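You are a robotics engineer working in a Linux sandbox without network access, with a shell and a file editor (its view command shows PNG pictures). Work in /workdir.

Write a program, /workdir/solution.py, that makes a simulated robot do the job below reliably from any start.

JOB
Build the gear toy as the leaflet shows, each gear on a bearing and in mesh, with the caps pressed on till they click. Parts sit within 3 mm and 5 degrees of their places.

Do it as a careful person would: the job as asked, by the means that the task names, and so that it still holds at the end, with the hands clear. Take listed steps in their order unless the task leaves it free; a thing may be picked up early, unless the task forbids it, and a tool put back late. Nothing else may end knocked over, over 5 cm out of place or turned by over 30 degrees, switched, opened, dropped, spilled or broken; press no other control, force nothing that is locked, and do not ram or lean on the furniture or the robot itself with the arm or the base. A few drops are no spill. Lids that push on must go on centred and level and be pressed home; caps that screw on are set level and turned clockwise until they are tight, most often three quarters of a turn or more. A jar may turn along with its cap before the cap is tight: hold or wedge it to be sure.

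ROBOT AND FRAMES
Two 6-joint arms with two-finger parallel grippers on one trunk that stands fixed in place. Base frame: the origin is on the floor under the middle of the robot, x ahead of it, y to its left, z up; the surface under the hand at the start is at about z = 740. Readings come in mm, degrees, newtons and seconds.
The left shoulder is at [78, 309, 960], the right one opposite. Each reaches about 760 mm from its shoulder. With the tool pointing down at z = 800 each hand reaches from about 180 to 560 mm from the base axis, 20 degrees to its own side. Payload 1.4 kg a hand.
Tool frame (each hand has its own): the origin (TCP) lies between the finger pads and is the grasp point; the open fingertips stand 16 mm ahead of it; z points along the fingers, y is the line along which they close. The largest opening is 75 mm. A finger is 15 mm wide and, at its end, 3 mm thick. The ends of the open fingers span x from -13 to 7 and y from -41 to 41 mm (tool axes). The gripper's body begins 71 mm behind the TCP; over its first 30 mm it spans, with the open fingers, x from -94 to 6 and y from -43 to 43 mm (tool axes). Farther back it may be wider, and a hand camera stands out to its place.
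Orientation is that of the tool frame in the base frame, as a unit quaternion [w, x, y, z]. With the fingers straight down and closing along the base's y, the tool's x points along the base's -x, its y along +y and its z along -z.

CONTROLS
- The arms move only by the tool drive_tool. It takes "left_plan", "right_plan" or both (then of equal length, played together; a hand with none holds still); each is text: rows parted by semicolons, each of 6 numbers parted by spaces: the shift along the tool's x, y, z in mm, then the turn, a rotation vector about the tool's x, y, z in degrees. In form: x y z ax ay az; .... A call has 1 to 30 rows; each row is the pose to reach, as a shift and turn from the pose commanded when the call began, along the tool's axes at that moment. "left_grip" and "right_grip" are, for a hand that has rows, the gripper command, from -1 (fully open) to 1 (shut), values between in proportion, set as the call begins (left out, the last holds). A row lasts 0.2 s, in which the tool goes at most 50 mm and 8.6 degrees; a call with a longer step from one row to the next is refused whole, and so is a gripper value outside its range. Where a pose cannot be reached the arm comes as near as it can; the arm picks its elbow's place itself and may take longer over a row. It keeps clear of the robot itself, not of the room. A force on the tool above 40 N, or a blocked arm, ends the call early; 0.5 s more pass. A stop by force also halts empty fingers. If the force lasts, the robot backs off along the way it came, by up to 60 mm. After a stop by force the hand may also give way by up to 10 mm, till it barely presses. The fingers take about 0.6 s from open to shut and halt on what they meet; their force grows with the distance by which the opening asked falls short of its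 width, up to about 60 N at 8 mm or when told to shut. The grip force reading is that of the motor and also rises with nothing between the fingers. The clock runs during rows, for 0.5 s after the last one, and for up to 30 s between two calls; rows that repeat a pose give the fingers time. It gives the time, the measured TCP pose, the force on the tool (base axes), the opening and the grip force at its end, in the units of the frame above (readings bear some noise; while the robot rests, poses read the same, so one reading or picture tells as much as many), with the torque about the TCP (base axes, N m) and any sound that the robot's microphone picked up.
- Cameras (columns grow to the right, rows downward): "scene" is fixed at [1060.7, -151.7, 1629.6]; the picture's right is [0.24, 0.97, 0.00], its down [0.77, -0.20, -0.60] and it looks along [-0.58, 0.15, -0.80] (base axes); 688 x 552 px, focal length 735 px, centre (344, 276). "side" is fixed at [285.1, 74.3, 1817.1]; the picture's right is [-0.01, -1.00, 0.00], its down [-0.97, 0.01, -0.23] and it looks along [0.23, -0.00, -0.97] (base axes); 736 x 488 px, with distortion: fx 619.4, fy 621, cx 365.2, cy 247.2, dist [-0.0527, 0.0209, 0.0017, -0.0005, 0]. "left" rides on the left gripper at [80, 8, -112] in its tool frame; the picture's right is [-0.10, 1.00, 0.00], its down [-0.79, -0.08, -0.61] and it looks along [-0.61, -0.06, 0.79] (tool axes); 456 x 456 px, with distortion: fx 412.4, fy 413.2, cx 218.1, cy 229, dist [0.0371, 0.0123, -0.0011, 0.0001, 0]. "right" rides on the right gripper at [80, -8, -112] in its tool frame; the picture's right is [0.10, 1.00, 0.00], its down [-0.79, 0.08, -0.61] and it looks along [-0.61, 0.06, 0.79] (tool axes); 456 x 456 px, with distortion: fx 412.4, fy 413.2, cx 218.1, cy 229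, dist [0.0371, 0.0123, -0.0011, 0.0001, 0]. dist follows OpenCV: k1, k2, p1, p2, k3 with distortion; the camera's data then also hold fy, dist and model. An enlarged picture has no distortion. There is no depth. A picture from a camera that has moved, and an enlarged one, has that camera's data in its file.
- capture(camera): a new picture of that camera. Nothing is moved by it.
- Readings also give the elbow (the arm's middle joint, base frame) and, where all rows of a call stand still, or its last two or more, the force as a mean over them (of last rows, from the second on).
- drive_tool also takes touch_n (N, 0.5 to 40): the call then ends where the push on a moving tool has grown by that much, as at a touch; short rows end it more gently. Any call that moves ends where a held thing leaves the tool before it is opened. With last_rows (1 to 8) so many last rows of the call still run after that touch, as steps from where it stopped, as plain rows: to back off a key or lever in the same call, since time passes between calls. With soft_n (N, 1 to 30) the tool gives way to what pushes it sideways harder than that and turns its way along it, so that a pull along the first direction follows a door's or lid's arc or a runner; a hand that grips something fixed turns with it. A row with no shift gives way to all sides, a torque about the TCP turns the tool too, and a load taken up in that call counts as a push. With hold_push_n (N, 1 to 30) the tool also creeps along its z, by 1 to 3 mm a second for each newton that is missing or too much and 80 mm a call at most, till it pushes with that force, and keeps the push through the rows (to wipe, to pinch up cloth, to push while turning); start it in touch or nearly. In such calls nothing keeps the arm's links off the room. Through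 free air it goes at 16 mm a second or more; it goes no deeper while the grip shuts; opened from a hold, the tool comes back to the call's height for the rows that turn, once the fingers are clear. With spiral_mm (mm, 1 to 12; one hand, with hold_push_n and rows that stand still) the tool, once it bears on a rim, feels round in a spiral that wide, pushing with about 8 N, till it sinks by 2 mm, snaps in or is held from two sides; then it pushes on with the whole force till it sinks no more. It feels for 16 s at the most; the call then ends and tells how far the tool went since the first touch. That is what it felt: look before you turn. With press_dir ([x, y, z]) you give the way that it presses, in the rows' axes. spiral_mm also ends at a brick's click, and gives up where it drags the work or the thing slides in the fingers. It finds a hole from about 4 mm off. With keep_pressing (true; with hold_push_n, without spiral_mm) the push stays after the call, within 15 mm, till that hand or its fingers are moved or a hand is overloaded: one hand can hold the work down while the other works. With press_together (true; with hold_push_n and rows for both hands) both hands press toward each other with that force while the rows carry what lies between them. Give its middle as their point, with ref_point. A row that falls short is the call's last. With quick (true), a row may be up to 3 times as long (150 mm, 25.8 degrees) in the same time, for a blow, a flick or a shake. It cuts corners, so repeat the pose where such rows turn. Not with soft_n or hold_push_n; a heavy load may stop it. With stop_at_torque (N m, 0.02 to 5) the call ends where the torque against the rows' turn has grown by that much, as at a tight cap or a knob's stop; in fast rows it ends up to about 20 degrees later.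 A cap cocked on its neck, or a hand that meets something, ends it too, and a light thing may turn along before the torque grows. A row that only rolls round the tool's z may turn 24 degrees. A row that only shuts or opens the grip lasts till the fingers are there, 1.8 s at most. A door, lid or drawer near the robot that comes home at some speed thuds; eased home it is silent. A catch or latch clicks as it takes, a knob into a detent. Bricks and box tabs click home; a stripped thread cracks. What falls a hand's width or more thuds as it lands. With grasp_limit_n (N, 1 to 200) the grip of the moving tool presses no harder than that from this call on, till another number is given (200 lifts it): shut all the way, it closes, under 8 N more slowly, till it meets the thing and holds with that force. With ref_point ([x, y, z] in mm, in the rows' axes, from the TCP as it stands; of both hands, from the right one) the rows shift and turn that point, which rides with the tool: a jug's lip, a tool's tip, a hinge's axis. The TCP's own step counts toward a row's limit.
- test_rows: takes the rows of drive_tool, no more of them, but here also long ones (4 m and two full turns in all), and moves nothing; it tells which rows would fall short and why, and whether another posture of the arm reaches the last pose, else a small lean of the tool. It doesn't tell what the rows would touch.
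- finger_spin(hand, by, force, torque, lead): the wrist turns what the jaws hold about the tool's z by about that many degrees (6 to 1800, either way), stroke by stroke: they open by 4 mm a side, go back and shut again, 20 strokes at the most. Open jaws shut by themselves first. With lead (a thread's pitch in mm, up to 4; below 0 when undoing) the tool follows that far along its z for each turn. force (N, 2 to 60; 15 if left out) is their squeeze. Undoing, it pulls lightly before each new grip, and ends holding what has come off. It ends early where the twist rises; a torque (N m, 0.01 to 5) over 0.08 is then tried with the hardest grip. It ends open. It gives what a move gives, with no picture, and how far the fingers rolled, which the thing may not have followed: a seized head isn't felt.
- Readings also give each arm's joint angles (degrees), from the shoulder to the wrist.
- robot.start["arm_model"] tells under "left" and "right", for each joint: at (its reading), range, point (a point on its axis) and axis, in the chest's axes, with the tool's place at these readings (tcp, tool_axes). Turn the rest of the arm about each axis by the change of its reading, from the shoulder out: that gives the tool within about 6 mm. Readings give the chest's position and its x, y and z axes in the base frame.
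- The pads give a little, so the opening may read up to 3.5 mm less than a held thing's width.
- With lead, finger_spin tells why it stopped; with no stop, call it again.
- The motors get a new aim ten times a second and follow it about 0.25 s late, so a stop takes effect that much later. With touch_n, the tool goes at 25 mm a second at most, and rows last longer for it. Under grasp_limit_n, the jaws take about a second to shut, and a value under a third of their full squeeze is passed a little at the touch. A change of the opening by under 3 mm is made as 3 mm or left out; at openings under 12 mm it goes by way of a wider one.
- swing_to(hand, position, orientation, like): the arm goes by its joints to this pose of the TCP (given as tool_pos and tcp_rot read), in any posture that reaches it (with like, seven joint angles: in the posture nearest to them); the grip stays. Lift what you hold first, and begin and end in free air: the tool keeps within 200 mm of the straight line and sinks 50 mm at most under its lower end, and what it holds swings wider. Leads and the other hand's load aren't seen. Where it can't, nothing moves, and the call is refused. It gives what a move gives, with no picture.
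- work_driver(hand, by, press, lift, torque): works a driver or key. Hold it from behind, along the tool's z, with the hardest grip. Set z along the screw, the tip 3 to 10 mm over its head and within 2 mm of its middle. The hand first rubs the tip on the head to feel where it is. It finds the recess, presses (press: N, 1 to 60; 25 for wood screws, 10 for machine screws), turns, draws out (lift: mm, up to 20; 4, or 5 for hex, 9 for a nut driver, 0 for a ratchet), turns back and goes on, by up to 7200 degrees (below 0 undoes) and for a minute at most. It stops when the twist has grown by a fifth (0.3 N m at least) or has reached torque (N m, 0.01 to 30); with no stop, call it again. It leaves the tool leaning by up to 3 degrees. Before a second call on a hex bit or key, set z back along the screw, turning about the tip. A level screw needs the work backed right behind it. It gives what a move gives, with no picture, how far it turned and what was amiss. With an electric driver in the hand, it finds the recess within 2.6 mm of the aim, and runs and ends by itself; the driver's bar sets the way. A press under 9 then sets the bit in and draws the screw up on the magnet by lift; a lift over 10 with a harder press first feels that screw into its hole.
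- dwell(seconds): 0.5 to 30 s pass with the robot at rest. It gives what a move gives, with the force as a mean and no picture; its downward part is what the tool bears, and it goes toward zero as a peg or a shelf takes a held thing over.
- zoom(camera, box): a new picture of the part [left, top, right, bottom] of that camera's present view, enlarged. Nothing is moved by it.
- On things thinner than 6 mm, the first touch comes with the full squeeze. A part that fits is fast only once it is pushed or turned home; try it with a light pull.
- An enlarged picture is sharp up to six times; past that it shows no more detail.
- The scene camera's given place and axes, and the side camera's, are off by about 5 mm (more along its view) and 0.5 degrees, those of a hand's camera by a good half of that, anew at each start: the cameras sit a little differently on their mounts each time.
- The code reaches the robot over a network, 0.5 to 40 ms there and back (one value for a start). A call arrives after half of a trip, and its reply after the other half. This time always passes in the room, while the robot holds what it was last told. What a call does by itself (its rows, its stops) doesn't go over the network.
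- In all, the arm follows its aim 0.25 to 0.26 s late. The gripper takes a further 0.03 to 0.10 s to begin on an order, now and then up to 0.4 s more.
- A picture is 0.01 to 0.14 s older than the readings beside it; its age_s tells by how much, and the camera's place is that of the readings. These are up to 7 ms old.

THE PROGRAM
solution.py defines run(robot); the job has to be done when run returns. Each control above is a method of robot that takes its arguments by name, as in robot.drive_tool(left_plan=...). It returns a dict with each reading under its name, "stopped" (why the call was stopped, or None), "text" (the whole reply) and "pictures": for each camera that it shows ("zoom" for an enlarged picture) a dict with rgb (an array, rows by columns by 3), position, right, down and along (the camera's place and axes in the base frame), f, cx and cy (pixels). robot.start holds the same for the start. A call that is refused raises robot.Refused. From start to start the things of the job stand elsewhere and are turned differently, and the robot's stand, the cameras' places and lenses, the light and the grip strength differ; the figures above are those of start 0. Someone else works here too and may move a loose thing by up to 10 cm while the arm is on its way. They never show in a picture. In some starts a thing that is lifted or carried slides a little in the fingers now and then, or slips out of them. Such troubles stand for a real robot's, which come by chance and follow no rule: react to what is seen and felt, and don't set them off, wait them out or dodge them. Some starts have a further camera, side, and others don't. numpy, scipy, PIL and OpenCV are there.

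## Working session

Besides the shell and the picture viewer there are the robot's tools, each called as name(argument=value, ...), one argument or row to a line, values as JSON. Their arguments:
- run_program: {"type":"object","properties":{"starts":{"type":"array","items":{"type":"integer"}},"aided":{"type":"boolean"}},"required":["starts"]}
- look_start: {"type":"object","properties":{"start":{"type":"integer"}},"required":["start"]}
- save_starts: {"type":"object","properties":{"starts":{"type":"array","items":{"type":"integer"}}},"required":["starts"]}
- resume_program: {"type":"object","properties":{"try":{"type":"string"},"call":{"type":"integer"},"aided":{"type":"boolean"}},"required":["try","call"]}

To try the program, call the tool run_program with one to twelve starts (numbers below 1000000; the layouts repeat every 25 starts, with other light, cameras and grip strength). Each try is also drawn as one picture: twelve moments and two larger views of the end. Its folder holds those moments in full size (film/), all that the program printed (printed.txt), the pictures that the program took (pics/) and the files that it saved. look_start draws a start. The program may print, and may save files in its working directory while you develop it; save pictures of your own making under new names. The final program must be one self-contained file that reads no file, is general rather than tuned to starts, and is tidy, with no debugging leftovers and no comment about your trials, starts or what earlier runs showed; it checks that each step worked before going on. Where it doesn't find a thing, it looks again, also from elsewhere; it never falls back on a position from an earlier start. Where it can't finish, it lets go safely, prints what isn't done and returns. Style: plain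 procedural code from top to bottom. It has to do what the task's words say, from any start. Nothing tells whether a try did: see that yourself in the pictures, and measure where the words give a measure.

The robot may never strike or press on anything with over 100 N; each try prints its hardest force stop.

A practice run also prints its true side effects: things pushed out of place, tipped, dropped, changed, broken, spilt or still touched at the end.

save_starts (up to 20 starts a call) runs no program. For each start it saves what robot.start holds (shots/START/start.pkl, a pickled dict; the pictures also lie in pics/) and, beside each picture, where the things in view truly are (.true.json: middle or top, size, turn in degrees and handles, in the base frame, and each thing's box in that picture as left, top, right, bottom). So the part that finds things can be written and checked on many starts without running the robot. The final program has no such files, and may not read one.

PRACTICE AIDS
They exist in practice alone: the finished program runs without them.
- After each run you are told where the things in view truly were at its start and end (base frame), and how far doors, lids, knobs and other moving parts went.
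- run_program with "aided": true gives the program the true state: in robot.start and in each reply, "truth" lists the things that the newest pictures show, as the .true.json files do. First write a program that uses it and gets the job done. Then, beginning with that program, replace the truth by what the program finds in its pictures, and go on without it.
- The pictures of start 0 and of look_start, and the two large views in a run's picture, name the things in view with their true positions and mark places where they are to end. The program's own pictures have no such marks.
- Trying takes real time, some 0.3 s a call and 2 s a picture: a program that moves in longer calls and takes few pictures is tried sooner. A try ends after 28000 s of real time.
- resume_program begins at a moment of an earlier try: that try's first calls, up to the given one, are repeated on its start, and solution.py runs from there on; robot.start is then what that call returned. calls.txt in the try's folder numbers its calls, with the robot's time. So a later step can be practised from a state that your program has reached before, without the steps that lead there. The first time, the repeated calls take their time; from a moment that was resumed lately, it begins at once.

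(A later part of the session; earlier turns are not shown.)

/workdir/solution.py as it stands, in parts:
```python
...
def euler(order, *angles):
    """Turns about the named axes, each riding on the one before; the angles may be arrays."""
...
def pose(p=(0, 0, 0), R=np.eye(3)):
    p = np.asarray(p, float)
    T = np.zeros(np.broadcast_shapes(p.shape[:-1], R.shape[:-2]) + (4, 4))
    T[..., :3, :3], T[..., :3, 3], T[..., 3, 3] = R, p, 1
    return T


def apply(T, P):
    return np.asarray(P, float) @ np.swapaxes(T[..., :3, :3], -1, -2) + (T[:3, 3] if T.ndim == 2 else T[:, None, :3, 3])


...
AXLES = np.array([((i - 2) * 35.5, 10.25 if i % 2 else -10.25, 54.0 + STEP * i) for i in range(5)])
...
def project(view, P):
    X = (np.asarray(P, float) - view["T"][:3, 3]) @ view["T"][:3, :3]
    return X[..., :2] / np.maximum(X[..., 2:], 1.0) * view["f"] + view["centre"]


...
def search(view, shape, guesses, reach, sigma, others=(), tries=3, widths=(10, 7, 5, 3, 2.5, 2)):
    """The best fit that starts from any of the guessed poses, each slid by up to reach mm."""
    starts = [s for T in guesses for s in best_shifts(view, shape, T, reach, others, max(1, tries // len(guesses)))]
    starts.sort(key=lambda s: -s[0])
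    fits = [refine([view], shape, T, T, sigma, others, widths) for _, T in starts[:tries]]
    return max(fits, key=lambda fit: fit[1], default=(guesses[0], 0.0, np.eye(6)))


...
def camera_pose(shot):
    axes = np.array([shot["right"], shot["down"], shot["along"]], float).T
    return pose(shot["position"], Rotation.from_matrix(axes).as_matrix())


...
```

run_program(
  starts=[236,237,238,239,240,241,242,243,244,245,246,249],
)

```text
start 236: the program ran to its end; ended at 862 s after 886 calls; force stops 0; side effects: none; picture: runs/046_start236/film.png
truly, at the start (base frame, mm): gear toy base middle [540.0, -50.0, 798.0], turned -90.0 degrees; skate bearing middle [550.0, -210.0, 760.0], turned -90.0 degrees; double gear middle [664.0, 28.0, 762.0], turned 84.0 degrees; axle spacer middle [689.0, -194.0, 754.0], turned -151.0 degrees; skate bearing middle [538.0, -255.0, 760.0], turned -90.0 degrees; double gear middle [360.0, 168.0, 757.0], turned -55.0 degrees; axle spacer middle [647.0, -76.0, 760.0], turned -57.0 degrees; skate bearing middle [550.0, -300.0, 760.0], turned -90.0 degrees; double gear middle [540.0, 190.0, 762.0], turned -16.0 degrees; axle spacer middle [605.0, -413.0, 765.0], turned 5.0 degrees; skate bearing middle [538.0, -345.0, 760.0], turned -90.0 degrees; double gear middle [660.0, 315.0, 762.0], turned -41.0 degrees; axle spacer middle [627.0, -316.0, 771.0], turned 7.0 degrees; skate bearing middle [550.0, -390.0, 760.0], turned -90.0 degrees; crank gear middle [461.0, 334.0, 765.0], turned -152.0 degrees; axle cap middle [404.0, -251.0, 756.0], turned -121.0 degrees
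truly, at the end (base frame, mm): gear toy base middle [467.0, 2.0, 798.0], turned -90.0 degrees; skate bearing middle [457.0, 73.0, 770.0], turned -66.0 degrees; double gear middle [457.0, 73.0, 781.0], turned 41.0 degrees; axle spacer middle [477.0, 37.0, 772.0], turned -132.0 degrees; skate bearing middle [477.0, 37.0, 781.0], turned -54.0 degrees; double gear middle [478.0, 37.0, 792.0], turned -32.0 degrees; axle spacer middle [457.0, 2.0, 778.0], turned -101.0 degrees; skate bearing middle [457.0, 2.0, 792.0], turned -37.0 degrees; double gear middle [457.0, 1.0, 803.0], turned -70.0 degrees; axle spacer middle [477.0, -34.0, 783.0], turned 70.0 degrees; skate bearing middle [478.0, -34.0, 803.0], turned -44.0 degrees; double gear middle [478.0, -34.0, 814.0], turned -81.0 degrees; axle spacer middle [457.0, -69.0, 789.0], turned 31.0 degrees; skate bearing middle [457.0, -69.0, 814.0], turned -45.0 degrees; crank gear middle [458.0, -69.0, 831.0], turned 132.0 degrees; axle cap middle [477.0, 37.0, 813.0], turned -91.0 degrees
The gear toy is built.

start 237: the program ran to its end; ended at 908 s after 877 calls; force stops 0; side effects: none; picture: runs/046_start237/film.png
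truly, at the start (base frame, mm): gear toy base middle [540.0, 50.0, 798.0], turned -90.0 degrees; skate bearing middle [550.0, -110.0, 760.0], turned -90.0 degrees; double gear middle [659.0, 111.0, 762.0], turned 30.0 degrees; axle spacer middle [671.0, -29.0, 754.0], turned -173.0 degrees; skate bearing middle [538.0, -155.0, 760.0], turned -90.0 degrees; double gear middle [426.0, 232.0, 762.0], turned 109.0 degrees; axle spacer middle [667.0, -138.0, 760.0], turned -28.0 degrees; skate bearing middle [550.0, -200.0, 760.0], turned -90.0 degrees; double gear middle [634.0, 318.0, 762.0], turned 6.0 degrees; axle spacer middle [592.0, -249.0, 765.0], turned -111.0 degrees; skate bearing middle [538.0, -245.0, 760.0], turned -90.0 degrees; double gear middle [527.0, 390.0, 762.0], turned -115.0 degrees; axle spacer middle [510.0, -278.0, 771.0], turned 83.0 degrees; skate bearing middle [550.0, -290.0, 760.0], turned -90.0 degrees; crank gear middle [398.0, 317.0, 768.0], turned 90.0 degrees; axle cap middle [411.0, -145.0, 756.0], turned -41.0 degrees
truly, at the end (base frame, mm): gear toy base middle [463.0, 5.0, 798.0], turned -88.0 degrees; skate bearing middle [450.0, 76.0, 771.0], turned -73.0 degrees; double gear middle [450.0, 75.0, 782.0], turned -23.0 degrees; axle spacer middle [472.0, 41.0, 772.0], turned -6.0 degrees; skate bearing middle [472.0, 41.0, 781.0], turned -66.0 degrees; double gear middle [472.0, 41.0, 792.0], turned 80.0 degrees; axle spacer middle [453.0, 5.0, 778.0], turned 32.0 degrees; skate bearing middle [453.0, 5.0, 792.0], turned -70.0 degrees; double gear middle [453.0, 5.0, 803.0], turned -55.0 degrees; axle spacer middle [474.0, -30.0, 783.0], turned -80.0 degrees; skate bearing middle [475.0, -30.0, 803.0], turned -67.0 degrees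; double gear middle [475.0, -30.0, 814.0], turned -149.0 degrees; axle spacer middle [455.0, -66.0, 789.0], turned 62.0 degrees; skate bearing middle [455.0, -66.0, 814.0], turned -58.0 degrees; crank gear middle [456.0, -66.0, 831.0], turned -14.0 degrees; axle cap middle [450.0, 76.0, 802.0], turned -23.0 degrees
Trying again: the yellow spacer is not where it was
The gear toy is built.

start 238: the program ran to its end; ended at 1063 s after 998 calls; force stops 0; side effects: none; picture: runs/046_start238/film.png
truly, at the start (base frame, mm): gear toy base middle [532.0, 110.0, 798.0], turned -90.0 degrees; skate bearing middle [542.0, -50.0, 760.0], turned -90.0 degrees; double gear middle [645.0, 238.0, 762.0], turned 149.0 degrees; axle spacer middle [644.0, -103.0, 754.0], turned -147.0 degrees; skate bearing middle [530.0, -95.0, 760.0], turned -90.0 degrees; double gear middle [386.0, 307.0, 762.0], turned -33.0 degrees; axle spacer middle [675.0, -14.0, 760.0], turned 40.0 degrees; skate bearing middle [542.0, -140.0, 760.0], turned -90.0 degrees; double gear middle [532.0, 350.0, 762.0], turned -16.0 degrees; axle spacer middle [600.0, -202.0, 765.0], turned -157.0 degrees; skate bearing middle [530.0, -185.0, 760.0], turned -90.0 degrees; double gear middle [580.0, 453.0, 762.0], turned -69.0 degrees; axle spacer middle [499.0, -284.0, 748.0], turned 0.0 degrees; skate bearing middle [542.0, -230.0, 760.0], turned -90.0 degrees; crank gear middle [408.0, 462.0, 768.0], turned -126.0 degrees; axle cap middle [416.0, -75.0, 756.0], turned -127.0 degrees
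truly, at the end (base frame, mm): gear toy base middle [500.0, 116.0, 798.0], turned -75.0 degrees; skate bearing middle [473.0, 182.0, 771.0], turned -60.0 degrees; double gear middle [473.0, 182.0, 782.0], turned 121.0 degrees; axle spacer middle [501.0, 153.0, 772.0], turned -145.0 degrees; skate bearing middle [501.0, 153.0, 782.0], turned -44.0 degrees; double gear middle [502.0, 153.0, 793.0], turned -15.0 degrees; axle spacer middle [490.0, 113.0, 778.0], turned 90.0 degrees; skate bearing middle [491.0, 113.0, 792.0], turned -30.0 degrees; double gear middle [491.0, 113.0, 803.0], turned -56.0 degrees; axle spacer middle [519.0, 84.0, 783.0], turned -74.0 degrees; skate bearing middle [520.0, 84.0, 803.0], turned 23.0 degrees; double gear middle [520.0, 84.0, 814.0], turned -131.0 degrees; axle spacer middle [508.0, 44.0, 789.0], turned 73.0 degrees; skate bearing middle [509.0, 45.0, 814.0], turned -51.0 degrees; crank gear middle [509.0, 45.0, 831.0], turned 160.0 degrees; axle cap middle [501.0, 153.0, 813.0], turned -102.0 degrees
The gear toy is built.

start 239: the program ran to its end; ended at 824 s after 835 calls; force stops 0; side effects: none; picture: runs/046_start239/film.png
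truly, at the start (base frame, mm): gear toy base middle [540.0, 0.0, 798.0], turned -90.0 degrees; skate bearing middle [550.0, -160.0, 760.0], turned -90.0 degrees; double gear middle [659.0, 145.0, 762.0], turned -110.0 degrees; axle spacer middle [640.0, 82.0, 754.0], turned -74.0 degrees; skate bearing middle [538.0, -205.0, 760.0], turned -90.0 degrees; double gear middle [376.0, 158.0, 759.0], turned -28.0 degrees; axle spacer middle [510.0, -159.0, 760.0], turned 0.0 degrees; skate bearing middle [550.0, -250.0, 760.0], turned -90.0 degrees; double gear middle [540.0, 240.0, 762.0], turned -16.0 degrees; axle spacer middle [688.0, -279.0, 765.0], turned 29.0 degrees; skate bearing middle [538.0, -295.0, 760.0], turned -90.0 degrees; double gear middle [607.0, 351.0, 762.0], turned -154.0 degrees; axle spacer middle [670.0, -379.0, 762.0], turned 149.0 degrees; skate bearing middle [550.0, -340.0, 760.0], turned -90.0 degrees; crank gear middle [414.0, 293.0, 768.0], turned -111.0 degrees; axle cap middle [327.0, -154.0, 747.0], turned 100.0 degrees
truly, at the end (base frame, mm): gear toy base middle [465.0, -8.0, 798.0], turned -90.0 degrees; skate bearing middle [454.0, 63.0, 771.0], turned -60.0 degrees; double gear middle [454.0, 62.0, 782.0], turned -154.0 degrees; axle spacer middle [475.0, 27.0, 772.0], turned -88.0 degrees; skate bearing middle [475.0, 27.0, 781.0], turned -97.0 degrees; double gear middle [475.0, 27.0, 792.0], turned -107.0 degrees; axle spacer middle [454.0, -9.0, 778.0], turned 47.0 degrees; skate bearing middle [454.0, -8.0, 792.0], turned -43.0 degrees; double gear middle [454.0, -9.0, 803.0], turned -68.0 degrees; axle spacer middle [475.0, -44.0, 783.0], turned 98.0 degrees; skate bearing middle [475.0, -44.0, 803.0], turned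 -67.0 degrees; double gear middle [475.0, -44.0, 814.0], turned -179.0 degrees; axle spacer middle [454.0, -79.0, 789.0], turned 160.0 degrees; skate bearing middle [454.0, -79.0, 814.0], turned -51.0 degrees; crank gear middle [455.0, -80.0, 831.0], turned 145.0 degrees; axle cap middle [454.0, 63.0, 802.0], turned 132.0 degrees
Trying again: the orange gear is not where it was
The gear toy is built.

start 240: the program ran to its end; ended at 868 s after 881 calls; force stops 0; side effects: none; picture: runs/046_start240/film.png
truly, at the start (base frame, mm): gear toy base middle [536.0, 4.0, 798.0], turned -91.0 degrees; skate bearing middle [543.0, -156.0, 760.0], turned -91.0 degrees; double gear middle [614.0, 183.0, 762.0], turned -91.0 degrees; axle spacer middle [622.0, 88.0, 754.0], turned 167.0 degrees; skate bearing middle [530.0, -201.0, 760.0], turned -91.0 degrees; double gear middle [464.0, 185.0, 762.0], turned -54.0 degrees; axle spacer middle [619.0, 20.0, 760.0], turned 161.0 degrees; skate bearing middle [541.0, -246.0, 760.0], turned -91.0 degrees; double gear middle [540.0, 244.0, 762.0], turned -17.0 degrees; axle spacer middle [642.0, -366.0, 765.0], turned -111.0 degrees; skate bearing middle [528.0, -291.0, 760.0], turned -91.0 degrees; double gear middle [583.0, 342.0, 762.0], turned 108.0 degrees; axle spacer middle [496.0, -330.0, 771.0], turned -149.0 degrees; skate bearing middle [539.0, -336.0, 760.0], turned -91.0 degrees; crank gear middle [261.0, 230.0, 759.0], turned 132.0 degrees; axle cap middle [406.0, -155.0, 756.0], turned -171.0 degrees
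truly, at the end (base frame, mm): gear toy base middle [477.0, -1.0, 798.0], turned -82.0 degrees; skate bearing middle [458.0, 69.0, 770.0], turned -60.0 degrees; double gear middle [458.0, 68.0, 781.0], turned -99.0 degrees; axle spacer middle [482.0, 36.0, 772.0], turned 158.0 degrees; skate bearing middle [483.0, 36.0, 781.0], turned -34.0 degrees; double gear middle [483.0, 36.0, 792.0], turned -39.0 degrees; axle spacer middle [467.0, -2.0, 778.0], turned 140.0 degrees; skate bearing middle [467.0, -2.0, 792.0], turned -65.0 degrees; double gear middle [468.0, -2.0, 803.0], turned -72.0 degrees; axle spacer middle [492.0, -34.0, 783.0], turned -119.0 degrees; skate bearing middle [492.0, -34.0, 803.0], turned -61.0 degrees; double gear middle [493.0, -34.0, 814.0], turned 63.0 degrees; axle spacer middle [477.0, -72.0, 789.0], turned -116.0 degrees; skate bearing middle [477.0, -72.0, 814.0], turned -52.0 degrees; crank gear middle [477.0, -72.0, 831.0], turned 62.0 degrees; axle cap middle [458.0, 68.0, 802.0], turned -155.0 degrees
Trying again: the yellow spacer is not where it was
The gear toy is built.

start 241: the program ran to its end; ended at 901 s after 894 calls; force stops 0; side effects: none; picture: runs/046_start241/film.png
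truly, at the start (base frame, mm): gear toy base middle [540.0, -100.0, 798.0], turned -90.0 degrees; skate bearing middle [550.0, -260.0, 760.0], turned -90.0 degrees; double gear middle [638.0, -104.0, 762.0], turned 161.0 degrees; axle spacer middle [673.0, -208.0, 754.0], turned 93.0 degrees; skate bearing middle [538.0, -305.0, 760.0], turned -90.0 degrees; double gear middle [421.0, 66.0, 762.0], turned 27.0 degrees; axle spacer middle [680.0, -311.0, 760.0], turned -150.0 degrees; skate bearing middle [550.0, -350.0, 760.0], turned -90.0 degrees; double gear middle [504.0, 252.0, 762.0], turned 167.0 degrees; axle spacer middle [505.0, -345.0, 765.0], turned -149.0 degrees; skate bearing middle [538.0, -395.0, 760.0], turned -90.0 degrees; double gear middle [598.0, 234.0, 762.0], turned -99.0 degrees; axle spacer middle [659.0, -364.0, 771.0], turned -130.0 degrees; skate bearing middle [550.0, -440.0, 760.0], turned -90.0 degrees; crank gear middle [366.0, 222.0, 764.0], turned -125.0 degrees; axle cap middle [380.0, -275.0, 747.0], turned -47.0 degrees
truly, at the end (base frame, mm): gear toy base middle [476.0, -85.0, 798.0], turned -93.0 degrees; skate bearing middle [470.0, -14.0, 770.0], turned -64.0 degrees; double gear middle [471.0, -14.0, 781.0], turned -143.0 degrees; axle spacer middle [488.0, -51.0, 772.0], turned 173.0 degrees; skate bearing middle [489.0, -51.0, 781.0], turned -48.0 degrees; double gear middle [489.0, -51.0, 792.0], turned -52.0 degrees; axle spacer middle [466.0, -85.0, 778.0], turned -72.0 degrees; skate bearing middle [466.0, -85.0, 792.0], turned -48.0 degrees; double gear middle [466.0, -85.0, 803.0], turned 130.0 degrees; axle spacer middle [485.0, -121.0, 783.0], turned -122.0 degrees; skate bearing middle [485.0, -121.0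, 803.0], turned -62.0 degrees; double gear middle [485.0, -122.0, 814.0], turned 119.0 degrees; axle spacer middle [462.0, -156.0, 789.0], turned -81.0 degrees; skate bearing middle [462.0, -156.0, 814.0], turned -56.0 degrees; crank gear middle [462.0, -156.0, 831.0], turned -160.0 degrees; axle cap middle [489.0, -51.0, 813.0], turned -21.0 degrees
Trying again: the red gear is not where it was
The gear toy is built.

start 242: the program ran to its end; ended at 1215 s after 1096 calls; force stops 0; side effects: none; picture: runs/046_start242/film.png
truly, at the start (base frame, mm): gear toy base middle [545.0, 192.0, 798.0], turned -86.0 degrees; skate bearing middle [550.0, -160.0, 760.0], turned -90.0 degrees; double gear middle [660.0, -79.0, 762.0], turned 77.0 degrees; axle spacer middle [633.0, -20.0, 754.0], turned 2.0 degrees; skate bearing middle [538.0, -205.0, 760.0], turned -90.0 degrees; double gear middle [426.0, 200.0, 762.0], turned -59.0 degrees; axle spacer middle [590.0, -173.0, 760.0], turned -46.0 degrees; skate bearing middle [550.0, -250.0, 760.0], turned -90.0 degrees; double gear middle [685.0, 271.0, 762.0], turned -140.0 degrees; axle spacer middle [503.0, -365.0, 765.0], turned -42.0 degrees; skate bearing middle [538.0, -295.0, 760.0], turned -90.0 degrees; double gear middle [571.0, 377.0, 760.0], turned 63.0 degrees; axle spacer middle [676.0, -294.0, 771.0], turned -144.0 degrees; skate bearing middle [550.0, -340.0, 760.0], turned -90.0 degrees; crank gear middle [415.0, 383.0, 765.0], turned -85.0 degrees; axle cap middle [404.0, -182.0, 756.0], turned -50.0 degrees
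truly, at the end (base frame, mm): gear toy base middle [543.0, 192.0, 798.0], turned -85.0 degrees; skate bearing middle [527.0, 262.0, 771.0], turned 21.0 degrees; double gear middle [527.0, 262.0, 782.0], turned 128.0 degrees; axle spacer middle [550.0, 229.0, 772.0], turned 105.0 degrees; skate bearing middle [551.0, 228.0, 781.0], turned 20.0 degrees; double gear middle [551.0, 228.0, 792.0], turned -49.0 degrees; axle spacer middle [533.0, 191.0, 778.0], turned -12.0 degrees; skate bearing middle [533.0, 191.0, 792.0], turned -25.0 degrees; double gear middle [533.0, 192.0, 803.0], turned -120.0 degrees; axle spacer middle [556.0, 158.0, 783.0], turned 5.0 degrees; skate bearing middle [557.0, 158.0, 803.0], turned 13.0 degrees; double gear middle [557.0, 158.0, 814.0], turned 64.0 degrees; axle spacer middle [539.0, 121.0, 789.0], turned -69.0 degrees; skate bearing middle [539.0, 121.0, 814.0], turned 15.0 degrees; crank gear middle [539.0, 121.0, 831.0], turned 172.0 degrees; axle cap middle [551.0, 228.0, 813.0], turned -7.0 degrees
Trying again: the yellow spacer is not where it was
The gear toy is built.

start 243: the program ran to its end; ended at 1066 s after 998 calls; force stops 0; side effects: none; picture: runs/046_start243/film.png
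truly, at the start (base frame, mm): gear toy base middle [540.0, -50.0, 798.0], turned -90.0 degrees; skate bearing middle [550.0, -210.0, 760.0], turned -90.0 degrees; double gear middle [667.0, 79.0, 762.0], turned -97.0 degrees; axle spacer middle [637.0, -85.0, 754.0], turned -133.0 degrees; skate bearing middle [538.0, -255.0, 760.0], turned -90.0 degrees; double gear middle [404.0, 103.0, 762.0], turned 20.0 degrees; axle spacer middle [503.0, -238.0, 760.0], turned -120.0 degrees; skate bearing middle [550.0, -300.0, 760.0], turned -90.0 degrees; double gear middle [700.0, 265.0, 760.0], turned -88.0 degrees; axle spacer middle [678.0, -298.0, 765.0], turned -11.0 degrees; skate bearing middle [538.0, -345.0, 760.0], turned -90.0 degrees; double gear middle [557.0, 308.0, 762.0], turned -18.0 degrees; axle spacer middle [622.0, -349.0, 771.0], turned 56.0 degrees; skate bearing middle [550.0, -390.0, 760.0], turned -90.0 degrees; crank gear middle [443.0, 330.0, 766.0], turned -168.0 degrees; axle cap middle [423.0, -209.0, 756.0], turned 37.0 degrees
truly, at the end (base frame, mm): gear toy base middle [477.0, -32.0, 798.0], turned -94.0 degrees; skate bearing middle [472.0, 39.0, 771.0], turned -71.0 degrees; double gear middle [472.0, 39.0, 782.0], turned -110.0 degrees; axle spacer middle [490.0, 2.0, 772.0], turned -74.0 degrees; skate bearing middle [490.0, 2.0, 781.0], turned -69.0 degrees; double gear middle [490.0, 2.0, 792.0], turned 31.0 degrees; axle spacer middle [467.0, -32.0, 778.0], turned -94.0 degrees; skate bearing middle [467.0, -32.0, 792.0], turned -40.0 degrees; double gear middle [467.0, -31.0, 803.0], turned 108.0 degrees; axle spacer middle [485.0, -69.0, 783.0], turned 58.0 degrees; skate bearing middle [485.0, -68.0, 803.0], turned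 -49.0 degrees; double gear middle [485.0, -69.0, 814.0], turned -69.0 degrees; axle spacer middle [462.0, -103.0, 789.0], turned 89.0 degrees; skate bearing middle [462.0, -102.0, 814.0], turned -49.0 degrees; crank gear middle [462.0, -102.0, 831.0], turned 23.0 degrees; axle cap middle [471.0, 39.0, 802.0], turned 62.0 degrees
Trying again: the left arm did not get where it was sent (stopped in row 1 (left hand): the held thing left the tool; the commanded pose is now the measured one)
Trying again: the yellow gear is not where it was
The gear toy is built.

start 244: the program ran to its end; ended at 1060 s after 1014 calls; force stops 0; side effects: none; picture: runs/046_start244/film.png
truly, at the start (base frame, mm): gear toy base middle [540.0, 0.0, 798.0], turned -90.0 degrees; skate bearing middle [550.0, -160.0, 760.0], turned -90.0 degrees; double gear middle [649.0, 163.0, 762.0], turned -60.0 degrees; axle spacer middle [676.0, -62.0, 754.0], turned -17.0 degrees; skate bearing middle [538.0, -205.0, 760.0], turned -90.0 degrees; double gear middle [386.0, 203.0, 761.0], turned 48.0 degrees; axle spacer middle [627.0, 1.0, 760.0], turned 162.0 degrees; skate bearing middle [550.0, -250.0, 760.0], turned -90.0 degrees; double gear middle [548.0, 325.0, 762.0], turned 92.0 degrees; axle spacer middle [623.0, -283.0, 765.0], turned -30.0 degrees; skate bearing middle [538.0, -295.0, 760.0], turned -90.0 degrees; double gear middle [689.0, 345.0, 762.0], turned 123.0 degrees; axle spacer middle [656.0, -326.0, 771.0], turned 28.0 degrees; skate bearing middle [550.0, -340.0, 760.0], turned -90.0 degrees; crank gear middle [409.0, 339.0, 768.0], turned 119.0 degrees; axle cap middle [318.0, -104.0, 747.0], turned -64.0 degrees
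truly, at the end (base frame, mm): gear toy base middle [485.0, -3.0, 798.0], turned -81.0 degrees; skate bearing middle [464.0, 66.0, 770.0], turned -70.0 degrees; double gear middle [464.0, 66.0, 781.0], turned -64.0 degrees; axle spacer middle [489.0, 34.0, 772.0], turned 66.0 degrees; skate bearing middle [489.0, 34.0, 781.0], turned -60.0 degrees; double gear middle [489.0, 34.0, 792.0], turned 77.0 degrees; axle spacer middle [475.0, -4.0, 778.0], turned -142.0 degrees; skate bearing middle [475.0, -4.0, 792.0], turned -67.0 degrees; double gear middle [475.0, -4.0, 803.0], turned 41.0 degrees; axle spacer middle [500.0, -36.0, 783.0], turned -29.0 degrees; skate bearing middle [500.0, -36.0, 803.0], turned -59.0 degrees; double gear middle [501.0, -36.0, 814.0], turned 64.0 degrees; axle spacer middle [486.0, -74.0, 789.0], turned 97.0 degrees; skate bearing middle [486.0, -74.0, 814.0], turned -57.0 degrees; crank gear middle [486.0, -74.0, 831.0], turned 129.0 degrees; axle cap middle [489.0, 34.0, 813.0], turned -43.0 degrees
Trying again: the left arm did not get where it was sent (stopped in row 4 (left hand): the held thing left the tool; the commanded pose is now the measured one)
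Trying again: the right arm did not get where it was sent (stopped in row 4 (right hand): the held thing left the tool; the commanded pose is now the measured one)
The gear toy is built.

start 245: the program ran to its end; ended at 856 s after 878 calls; force stops 0; side effects: none; picture: runs/046_start245/film.png
truly, at the start (base frame, mm): gear toy base middle [540.0, 100.0, 798.0], turned -90.0 degrees; skate bearing middle [550.0, -60.0, 760.0], turned -90.0 degrees; double gear middle [651.0, 310.0, 762.0], turned -102.0 degrees; axle spacer middle [657.0, 90.0, 754.0], turned -54.0 degrees; skate bearing middle [538.0, -105.0, 760.0], turned -90.0 degrees; double gear middle [357.0, 295.0, 753.0], turned 85.0 degrees; axle spacer middle [611.0, 115.0, 760.0], turned -176.0 degrees; skate bearing middle [550.0, -150.0, 760.0], turned -90.0 degrees; double gear middle [507.0, 402.0, 762.0], turned -110.0 degrees; axle spacer middle [491.0, -85.0, 765.0], turned 139.0 degrees; skate bearing middle [538.0, -195.0, 760.0], turned -90.0 degrees; double gear middle [663.0, 453.0, 762.0], turned 75.0 degrees; axle spacer middle [580.0, -196.0, 771.0], turned -122.0 degrees; skate bearing middle [550.0, -240.0, 760.0], turned -90.0 degrees; crank gear middle [407.0, 430.0, 768.0], turned 157.0 degrees; axle cap middle [410.0, -75.0, 756.0], turned -98.0 degrees
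truly, at the end (base frame, mm): gear toy base middle [469.0, 60.0, 798.0], turned -81.0 degrees; skate bearing middle [448.0, 129.0, 771.0], turned -29.0 degrees; double gear middle [448.0, 129.0, 782.0], turned -130.0 degrees; axle spacer middle [474.0, 97.0, 772.0], turned -111.0 degrees; skate bearing middle [474.0, 97.0, 782.0], turned -70.0 degrees; double gear middle [474.0, 97.0, 793.0], turned 75.0 degrees; axle spacer middle [459.0, 59.0, 778.0], turned -129.0 degrees; skate bearing middle [459.0, 59.0, 792.0], turned -66.0 degrees; double gear middle [459.0, 59.0, 803.0], turned -171.0 degrees; axle spacer middle [485.0, 27.0, 783.0], turned 149.0 degrees; skate bearing middle [485.0, 27.0, 803.0], turned -96.0 degrees; double gear middle [485.0, 27.0, 814.0], turned 12.0 degrees; axle spacer middle [470.0, -11.0, 789.0], turned -119.0 degrees; skate bearing middle [470.0, -11.0, 814.0], turned -66.0 degrees; crank gear middle [470.0, -12.0, 831.0], turned 136.0 degrees; axle cap middle [448.0, 129.0, 802.0], turned -73.0 degrees
The gear toy is built.

start 246: the program ran to its end; ended at 969 s after 928 calls; force stops 0; side effects: none; picture: runs/046_start246/film.png
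truly, at the start (base frame, mm): gear toy base middle [540.0, -50.0, 798.0], turned -90.0 degrees; skate bearing middle [550.0, -210.0, 760.0], turned -90.0 degrees; double gear middle [615.0, 130.0, 762.0], turned -90.0 degrees; axle spacer middle [507.0, -212.0, 754.0], turned -52.0 degrees; skate bearing middle [538.0, -255.0, 760.0], turned -90.0 degrees; double gear middle [370.0, 131.0, 758.0], turned 138.0 degrees; axle spacer middle [640.0, -149.0, 760.0], turned -123.0 degrees; skate bearing middle [550.0, -300.0, 760.0], turned -90.0 degrees; double gear middle [540.0, 190.0, 762.0], turned -16.0 degrees; axle spacer middle [708.0, -385.0, 748.0], turned -81.0 degrees; skate bearing middle [538.0, -345.0, 760.0], turned -90.0 degrees; double gear middle [674.0, 234.0, 762.0], turned -54.0 degrees; axle spacer middle [698.0, -333.0, 762.0], turned -26.0 degrees; skate bearing middle [550.0, -390.0, 760.0], turned -90.0 degrees; crank gear middle [433.0, 304.0, 768.0], turned 21.0 degrees; axle cap middle [440.0, -201.0, 756.0], turned 44.0 degrees
truly, at the end (base frame, mm): gear toy base middle [474.0, -7.0, 798.0], turned -91.0 degrees; skate bearing middle [465.0, 64.0, 771.0], turned -65.0 degrees; double gear middle [465.0, 64.0, 782.0], turned -107.0 degrees; axle spacer middle [485.0, 28.0, 772.0], turned -12.0 degrees; skate bearing middle [485.0, 28.0, 781.0], turned -66.0 degrees; double gear middle [485.0, 28.0, 792.0], turned 147.0 degrees; axle spacer middle [464.0, -7.0, 778.0], turned -102.0 degrees; skate bearing middle [464.0, -7.0, 792.0], turned -39.0 degrees; double gear middle [464.0, -7.0, 803.0], turned -6.0 degrees; axle spacer middle [484.0, -43.0, 783.0], turned -16.0 degrees; skate bearing middle [484.0, -43.0, 803.0], turned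 -71.0 degrees; double gear middle [484.0, -43.0, 814.0], turned 167.0 degrees; axle spacer middle [463.0, -78.0, 789.0], turned 42.0 degrees; skate bearing middle [462.0, -78.0, 814.0], turned -52.0 degrees; crank gear middle [463.0, -78.0, 831.0], turned -146.0 degrees; axle cap middle [465.0, 64.0, 802.0], turned 73.0 degrees
Trying again: the blue gear is not where it was
The gear toy is built.

start 249: the program ran to its end; ended at 921 s after 897 calls; force stops 0; side effects: none; picture: runs/046_start249/film.png
truly, at the start (base frame, mm): gear toy base middle [529.0, 9.0, 798.0], turned -91.0 degrees; skate bearing middle [537.0, -151.0, 760.0], turned -91.0 degrees; double gear middle [607.0, 188.0, 762.0], turned -91.0 degrees; axle spacer middle [619.0, -9.0, 754.0], turned 17.0 degrees; skate bearing middle [524.0, -196.0, 760.0], turned -91.0 degrees; double gear middle [419.0, 175.0, 762.0], turned -127.0 degrees; axle spacer middle [634.0, -102.0, 760.0], turned 9.0 degrees; skate bearing middle [536.0, -241.0, 760.0], turned -91.0 degrees; double gear middle [532.0, 249.0, 762.0], turned -17.0 degrees; axle spacer middle [669.0, -232.0, 765.0], turned -67.0 degrees; skate bearing middle [523.0, -286.0, 760.0], turned -91.0 degrees; double gear middle [622.0, 372.0, 762.0], turned 10.0 degrees; axle spacer middle [646.0, -342.0, 771.0], turned 3.0 degrees; skate bearing middle [534.0, -331.0, 760.0], turned -91.0 degrees; crank gear middle [452.0, 341.0, 768.0], turned 27.0 degrees; axle cap middle [386.0, -185.0, 756.0], turned 132.0 degrees
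truly, at the end (base frame, mm): gear toy base middle [474.0, 15.0, 798.0], turned -88.0 degrees; skate bearing middle [462.0, 86.0, 771.0], turned -58.0 degrees; double gear middle [462.0, 86.0, 782.0], turned -88.0 degrees; axle spacer middle [483.0, 51.0, 772.0], turned 86.0 degrees; skate bearing middle [484.0, 51.0, 781.0], turned -34.0 degrees; double gear middle [484.0, 51.0, 792.0], turned -102.0 degrees; axle spacer middle [464.0, 15.0, 778.0], turned 25.0 degrees; skate bearing middle [464.0, 15.0, 792.0], turned -95.0 degrees; double gear middle [464.0, 15.0, 803.0], turned -3.0 degrees; axle spacer middle [486.0, -20.0, 783.0], turned -6.0 degrees; skate bearing middle [486.0, -20.0, 803.0], turned -58.0 degrees; double gear middle [486.0, -20.0, 814.0], turned -43.0 degrees; axle spacer middle [466.0, -56.0, 789.0], turned 39.0 degrees; skate bearing middle [466.0, -56.0, 814.0], turned -58.0 degrees; crank gear middle [466.0, -56.0, 831.0], turned -46.0 degrees; axle cap middle [484.0, 51.0, 813.0], turned 158.0 degrees
The gear toy is built.
```

```bash
cd /workdir; cp solution.py final_046.py; ls runs/046_start236 runs/046_start236/film; ls runs/046_start236/pics | tail -6; tail -5 runs/046_start236/calls.txt; cat runs/046_start236/printed.txt
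```

```text
runs/046_start236:
calls.txt
film
film.png
pics
printed.txt
solution.py

runs/046_start236/film:
00_0s.png
01_32s.png
02_67s.png
03_104s.png
04_146s.png
05_206s.png
06_317s.png
07_438s.png
08_570s.png
09_665s.png
10_777s.png
11_862s.png
931_zoom.json
931_zoom.png
938_zoom.json
938_zoom.png
939_zoom.json
939_zoom.png
882 856.2 s zoom
883 856.2 s zoom
884 857.2 s drive_tool
885 860.7 s drive_tool
886 862.0 s drive_tool
The gear toy is built.
```

```bash
cd /workdir; python3 - <<'EOF'
import glob,cv2,numpy as np,json,re
tiles=[]
for d in sorted(glob.glob('runs/046_start*')):
    fs=sorted(glob.glob(d+'/pics/*_zoom.png'),key=lambda f:int(re.search(r'/(\d+)_zoom',f)[1]))
    im=cv2.resize(cv2.imread(fs[-2]),(400,400),interpolation=cv2.INTER_AREA)
    cv2.putText(im,d[-3:],(5,24),0,0.8,(0,255,255),2);tiles.append(im)
cv2.imwrite('m1.png',np.vstack([np.hstack(tiles[i:i+4]) for i in(0,4,8)]))
EOF
cmp solution.py runs/046_start236/solution.py && echo same
```

```text
same
```

View /workdir/m1.png

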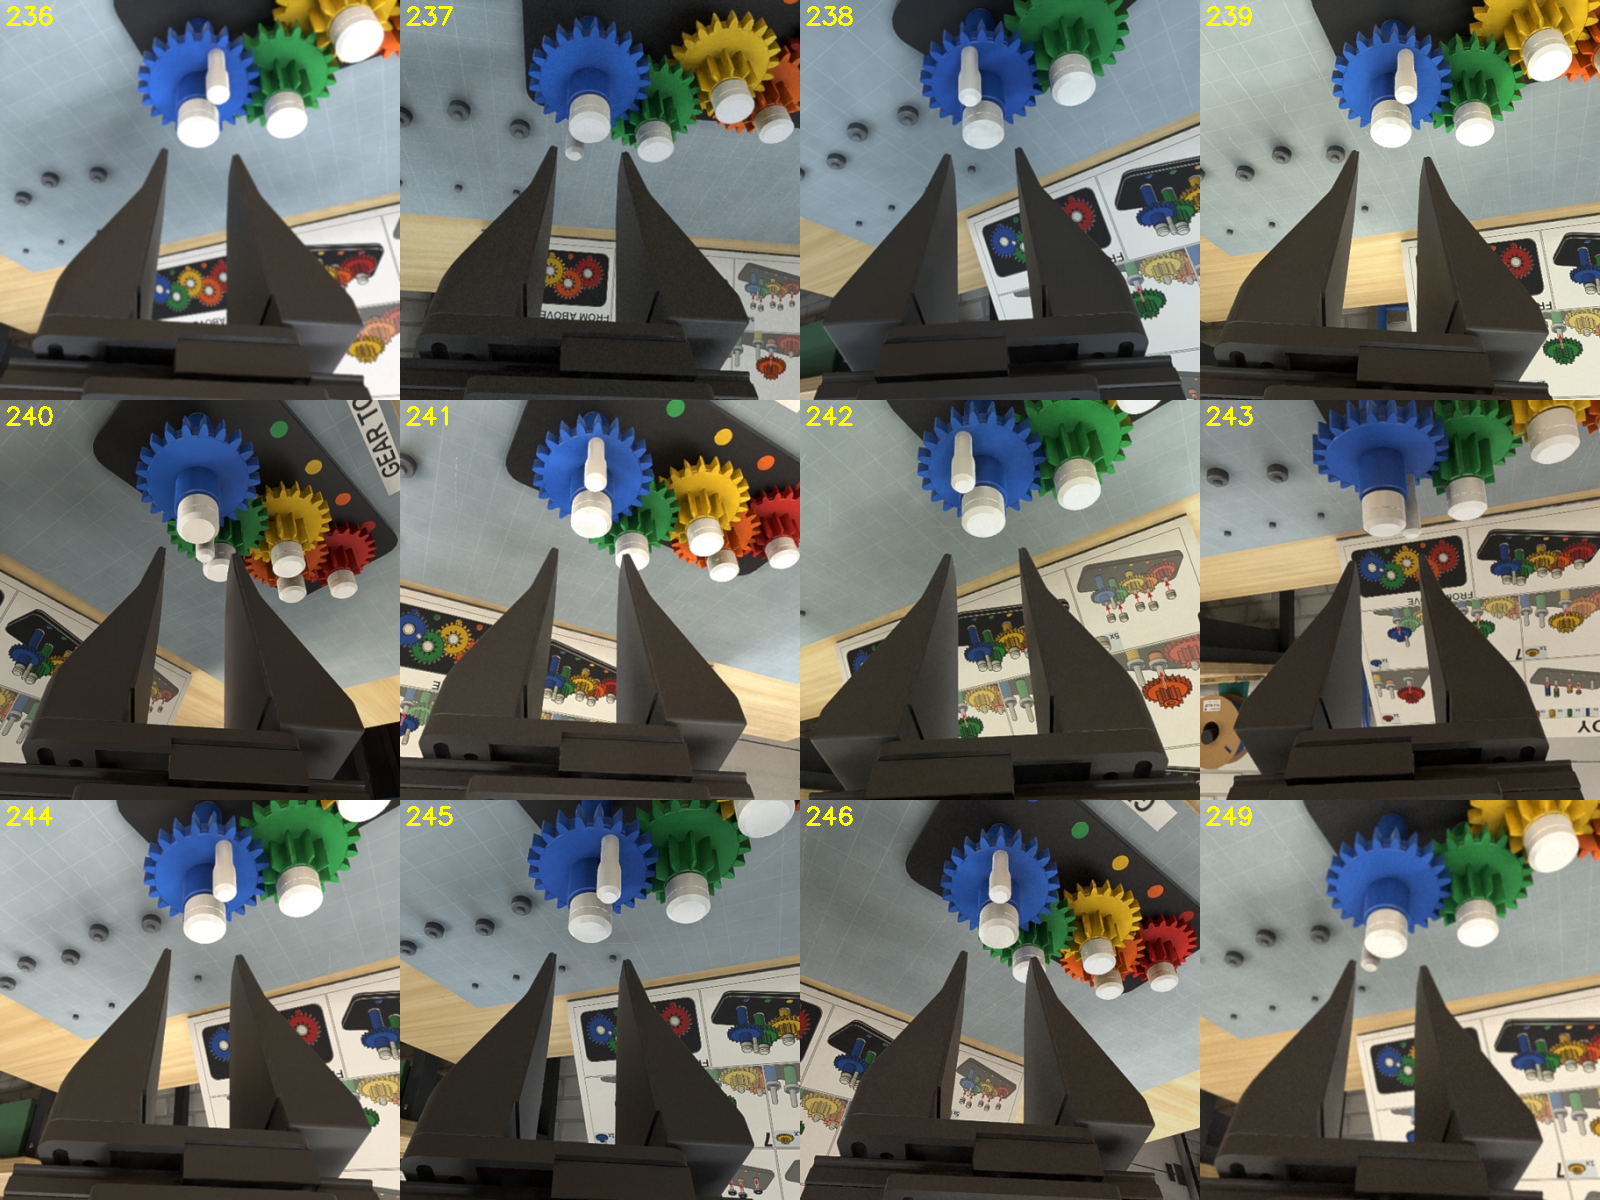

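```bash
cd /workdir; python3 - <<'EOF'
import glob,cv2,numpy as np,json,re,sys
import solution as S
ends={236:(467,2,-90),237:(463,5,-88),238:(500,116,-75),239:(465,-8,-90),240:(477,-1,-82),241:(476,-85,-93),242:(543,192,-85),243:(477,-32,-94),244:(485,-3,-81),245:(469,60,-81),246:(474,-7,-91),249:(474,15,-88)}
tiles=[]
for n,(x,y,a) in ends.items():
    d=f'runs/046_start{n}';B=S.pose((x,y,749),S.euler('Z',a));P=S.apply(B,S.AXLES[:3])
    fs=sorted(glob.glob(d+'/pics/*_zoom.json'),key=lambda f:-int(re.search(r'/(\d+)_zoom',f)[1]))
    for f in fs:
        j=json.load(open(f));im=cv2.imread(f[:-4]+'png')
        v=dict(T=S.camera_pose(j),f=j['f'],centre=np.array([j['cx'],j['cy']]));uv=S.project(v,P)
        if j['f']<500 and (uv>15).all() and (uv[:,0]<im.shape[1]-15).all() and (uv[:,1]<215).all(): break
    im=cv2.resize(im[:260],(400,228),interpolation=cv2.INTER_AREA)
    cv2.putText(im,f'{n} -{fs.index(f)}',(5,222),0,0.6,(0,255,255),2);tiles.append(im)
cv2.imwrite('m1.png',np.vstack([np.hstack(tiles[i:i+4]) for i in(0,4,8)]))
print('base moved',sorted(round(float(np.hypot(ends[n][0]-s[0],ends[n][1]-s[1]))) for n,s in {236:(540,-50),237:(540,50),238:(532,110),239:(540,0),240:(536,4),241:(540,-100),242:(545,192),243:(540,-50),244:(540,0),245:(540,100),246:(540,-50),249:(529,9)}.items()))
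t=[]
for n in ends:
    im=cv2.imread(sorted(glob.glob(f'runs/046_start{n}/film/11_*'))[0]);b,g,r=[im[...,k].astype(int) for k in range(3)]
    m=cv2.blur(np.float32((b>r+70)&(b>g+40)),(25,25))*0+np.minimum(cv2.blur(np.float32((r>g+70)&(r>b+70)),(61,61)),cv2.blur(np.float32((r>150)&(g>110)&(b<0.3*g)),(61,61)))
    cx,cy=cv2.minMaxLoc(m)[3];cx=np.clip(cx,60,im.shape[1]-60);cy=np.clip(cy,50,im.shape[0]-50)
    c=cv2.resize(im[cy-50:cy+50,cx-60:cx+60],(264,220),interpolation=cv2.INTER_CUBIC);cv2.putText(c,str(n),(5,20),0,0.6,(0,255,255),2);t.append(c)
cv2.imwrite('m2.png',np.vstack([np.hstack(t[i:i+6]) for i in(0,6)]))
EOF
```

```text
base moved [2, 33, 55, 55, 59, 66, 66, 75, 79, 81, 89, 90]
```

View /workdir/m2.png

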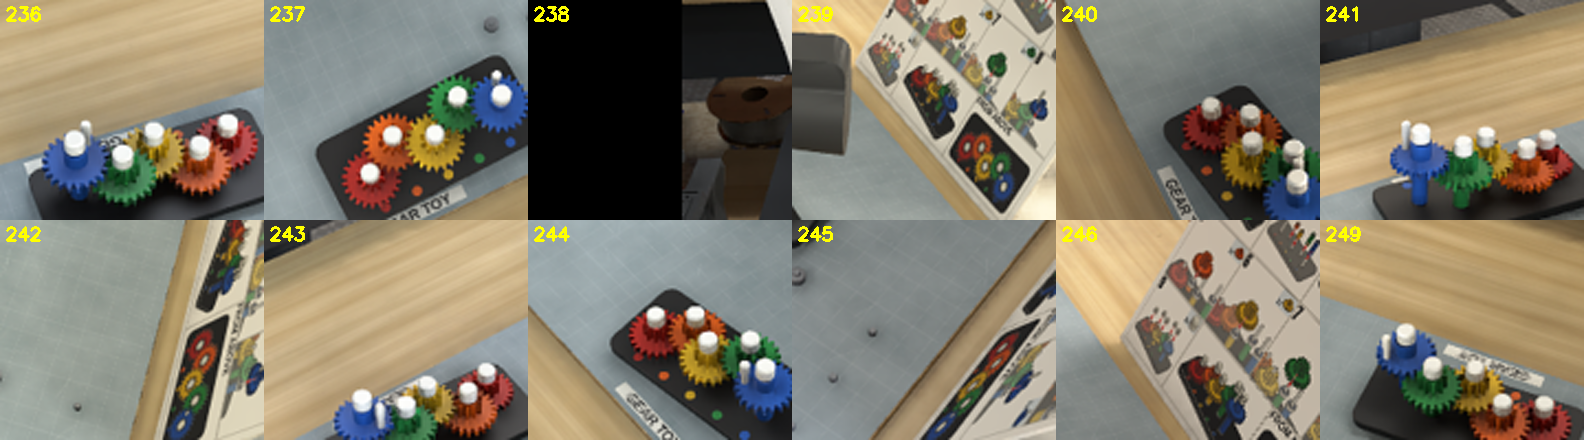

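View /workdir/m1.png

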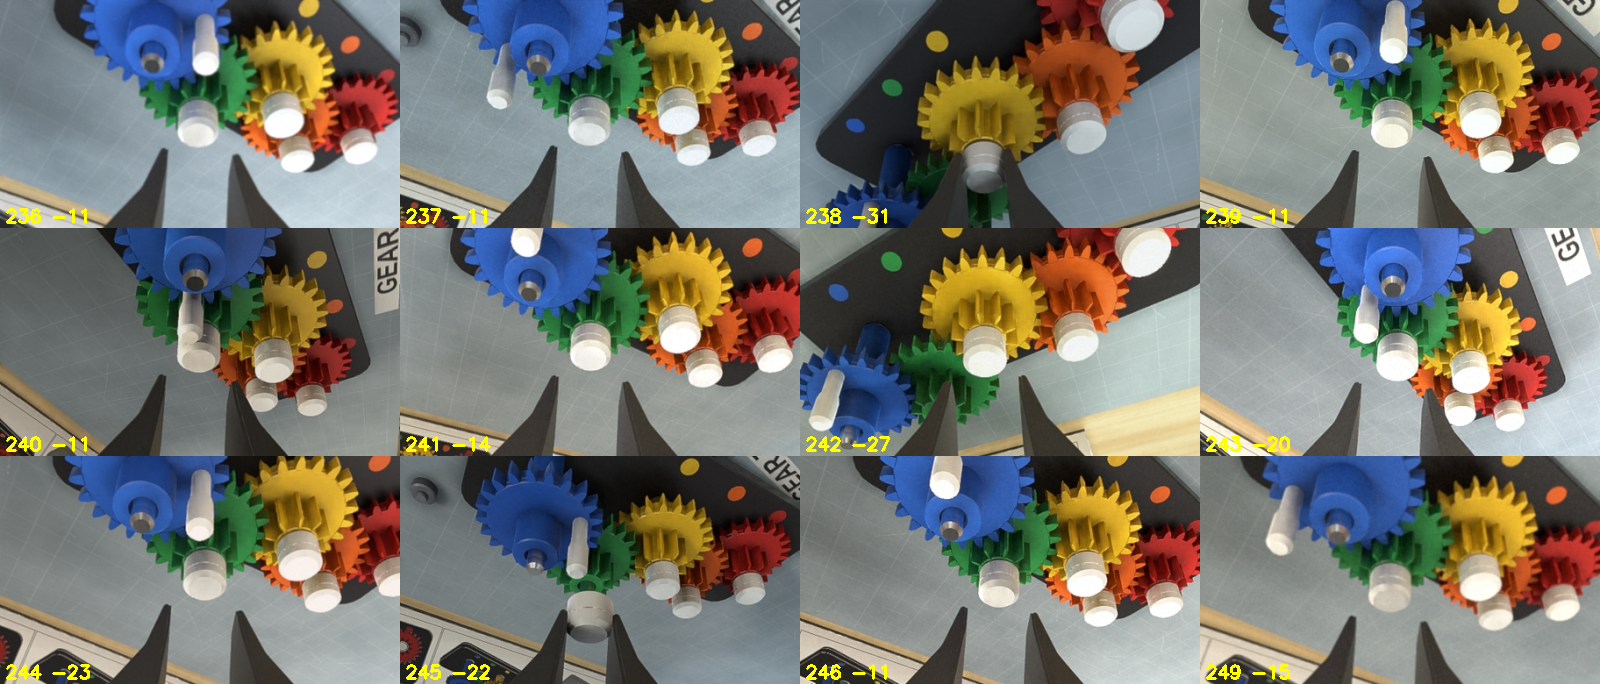

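```bash
cd /workdir; python3 - <<'EOF'
import glob,cv2,numpy as np,json,re
fs=sorted(glob.glob('runs/046_start238/pics/*_zoom.json'),key=lambda f:-int(re.search(r'/(\d+)_zoom',f)[1]))
ims=[cv2.resize(cv2.imread(f[:-4]+'png')[:260],(300,171)) for f in fs[:31] if json.load(open(f))['f']<500][:12][::-1]
ims+=[ims[0]*0]*(12-len(ims))
cv2.imwrite('m1.png',np.vstack([np.hstack(ims[i:i+4]) for i in(0,4,8)]))
EOF
cmp solution.py final_046.py && echo "solution.py is the tried file"
```

```text
solution.py is the tried file
```

View /workdir/m1.png

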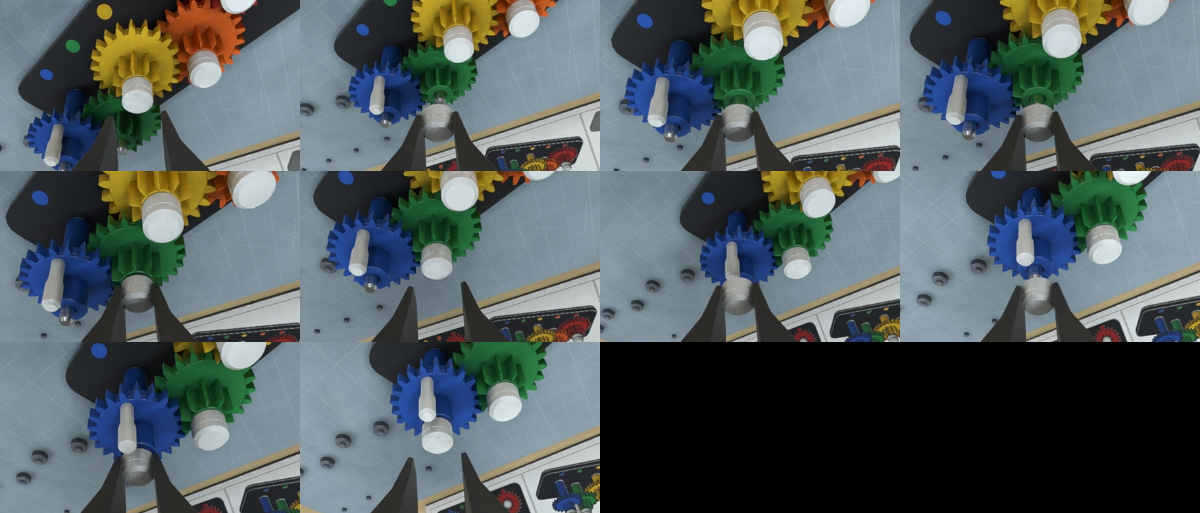

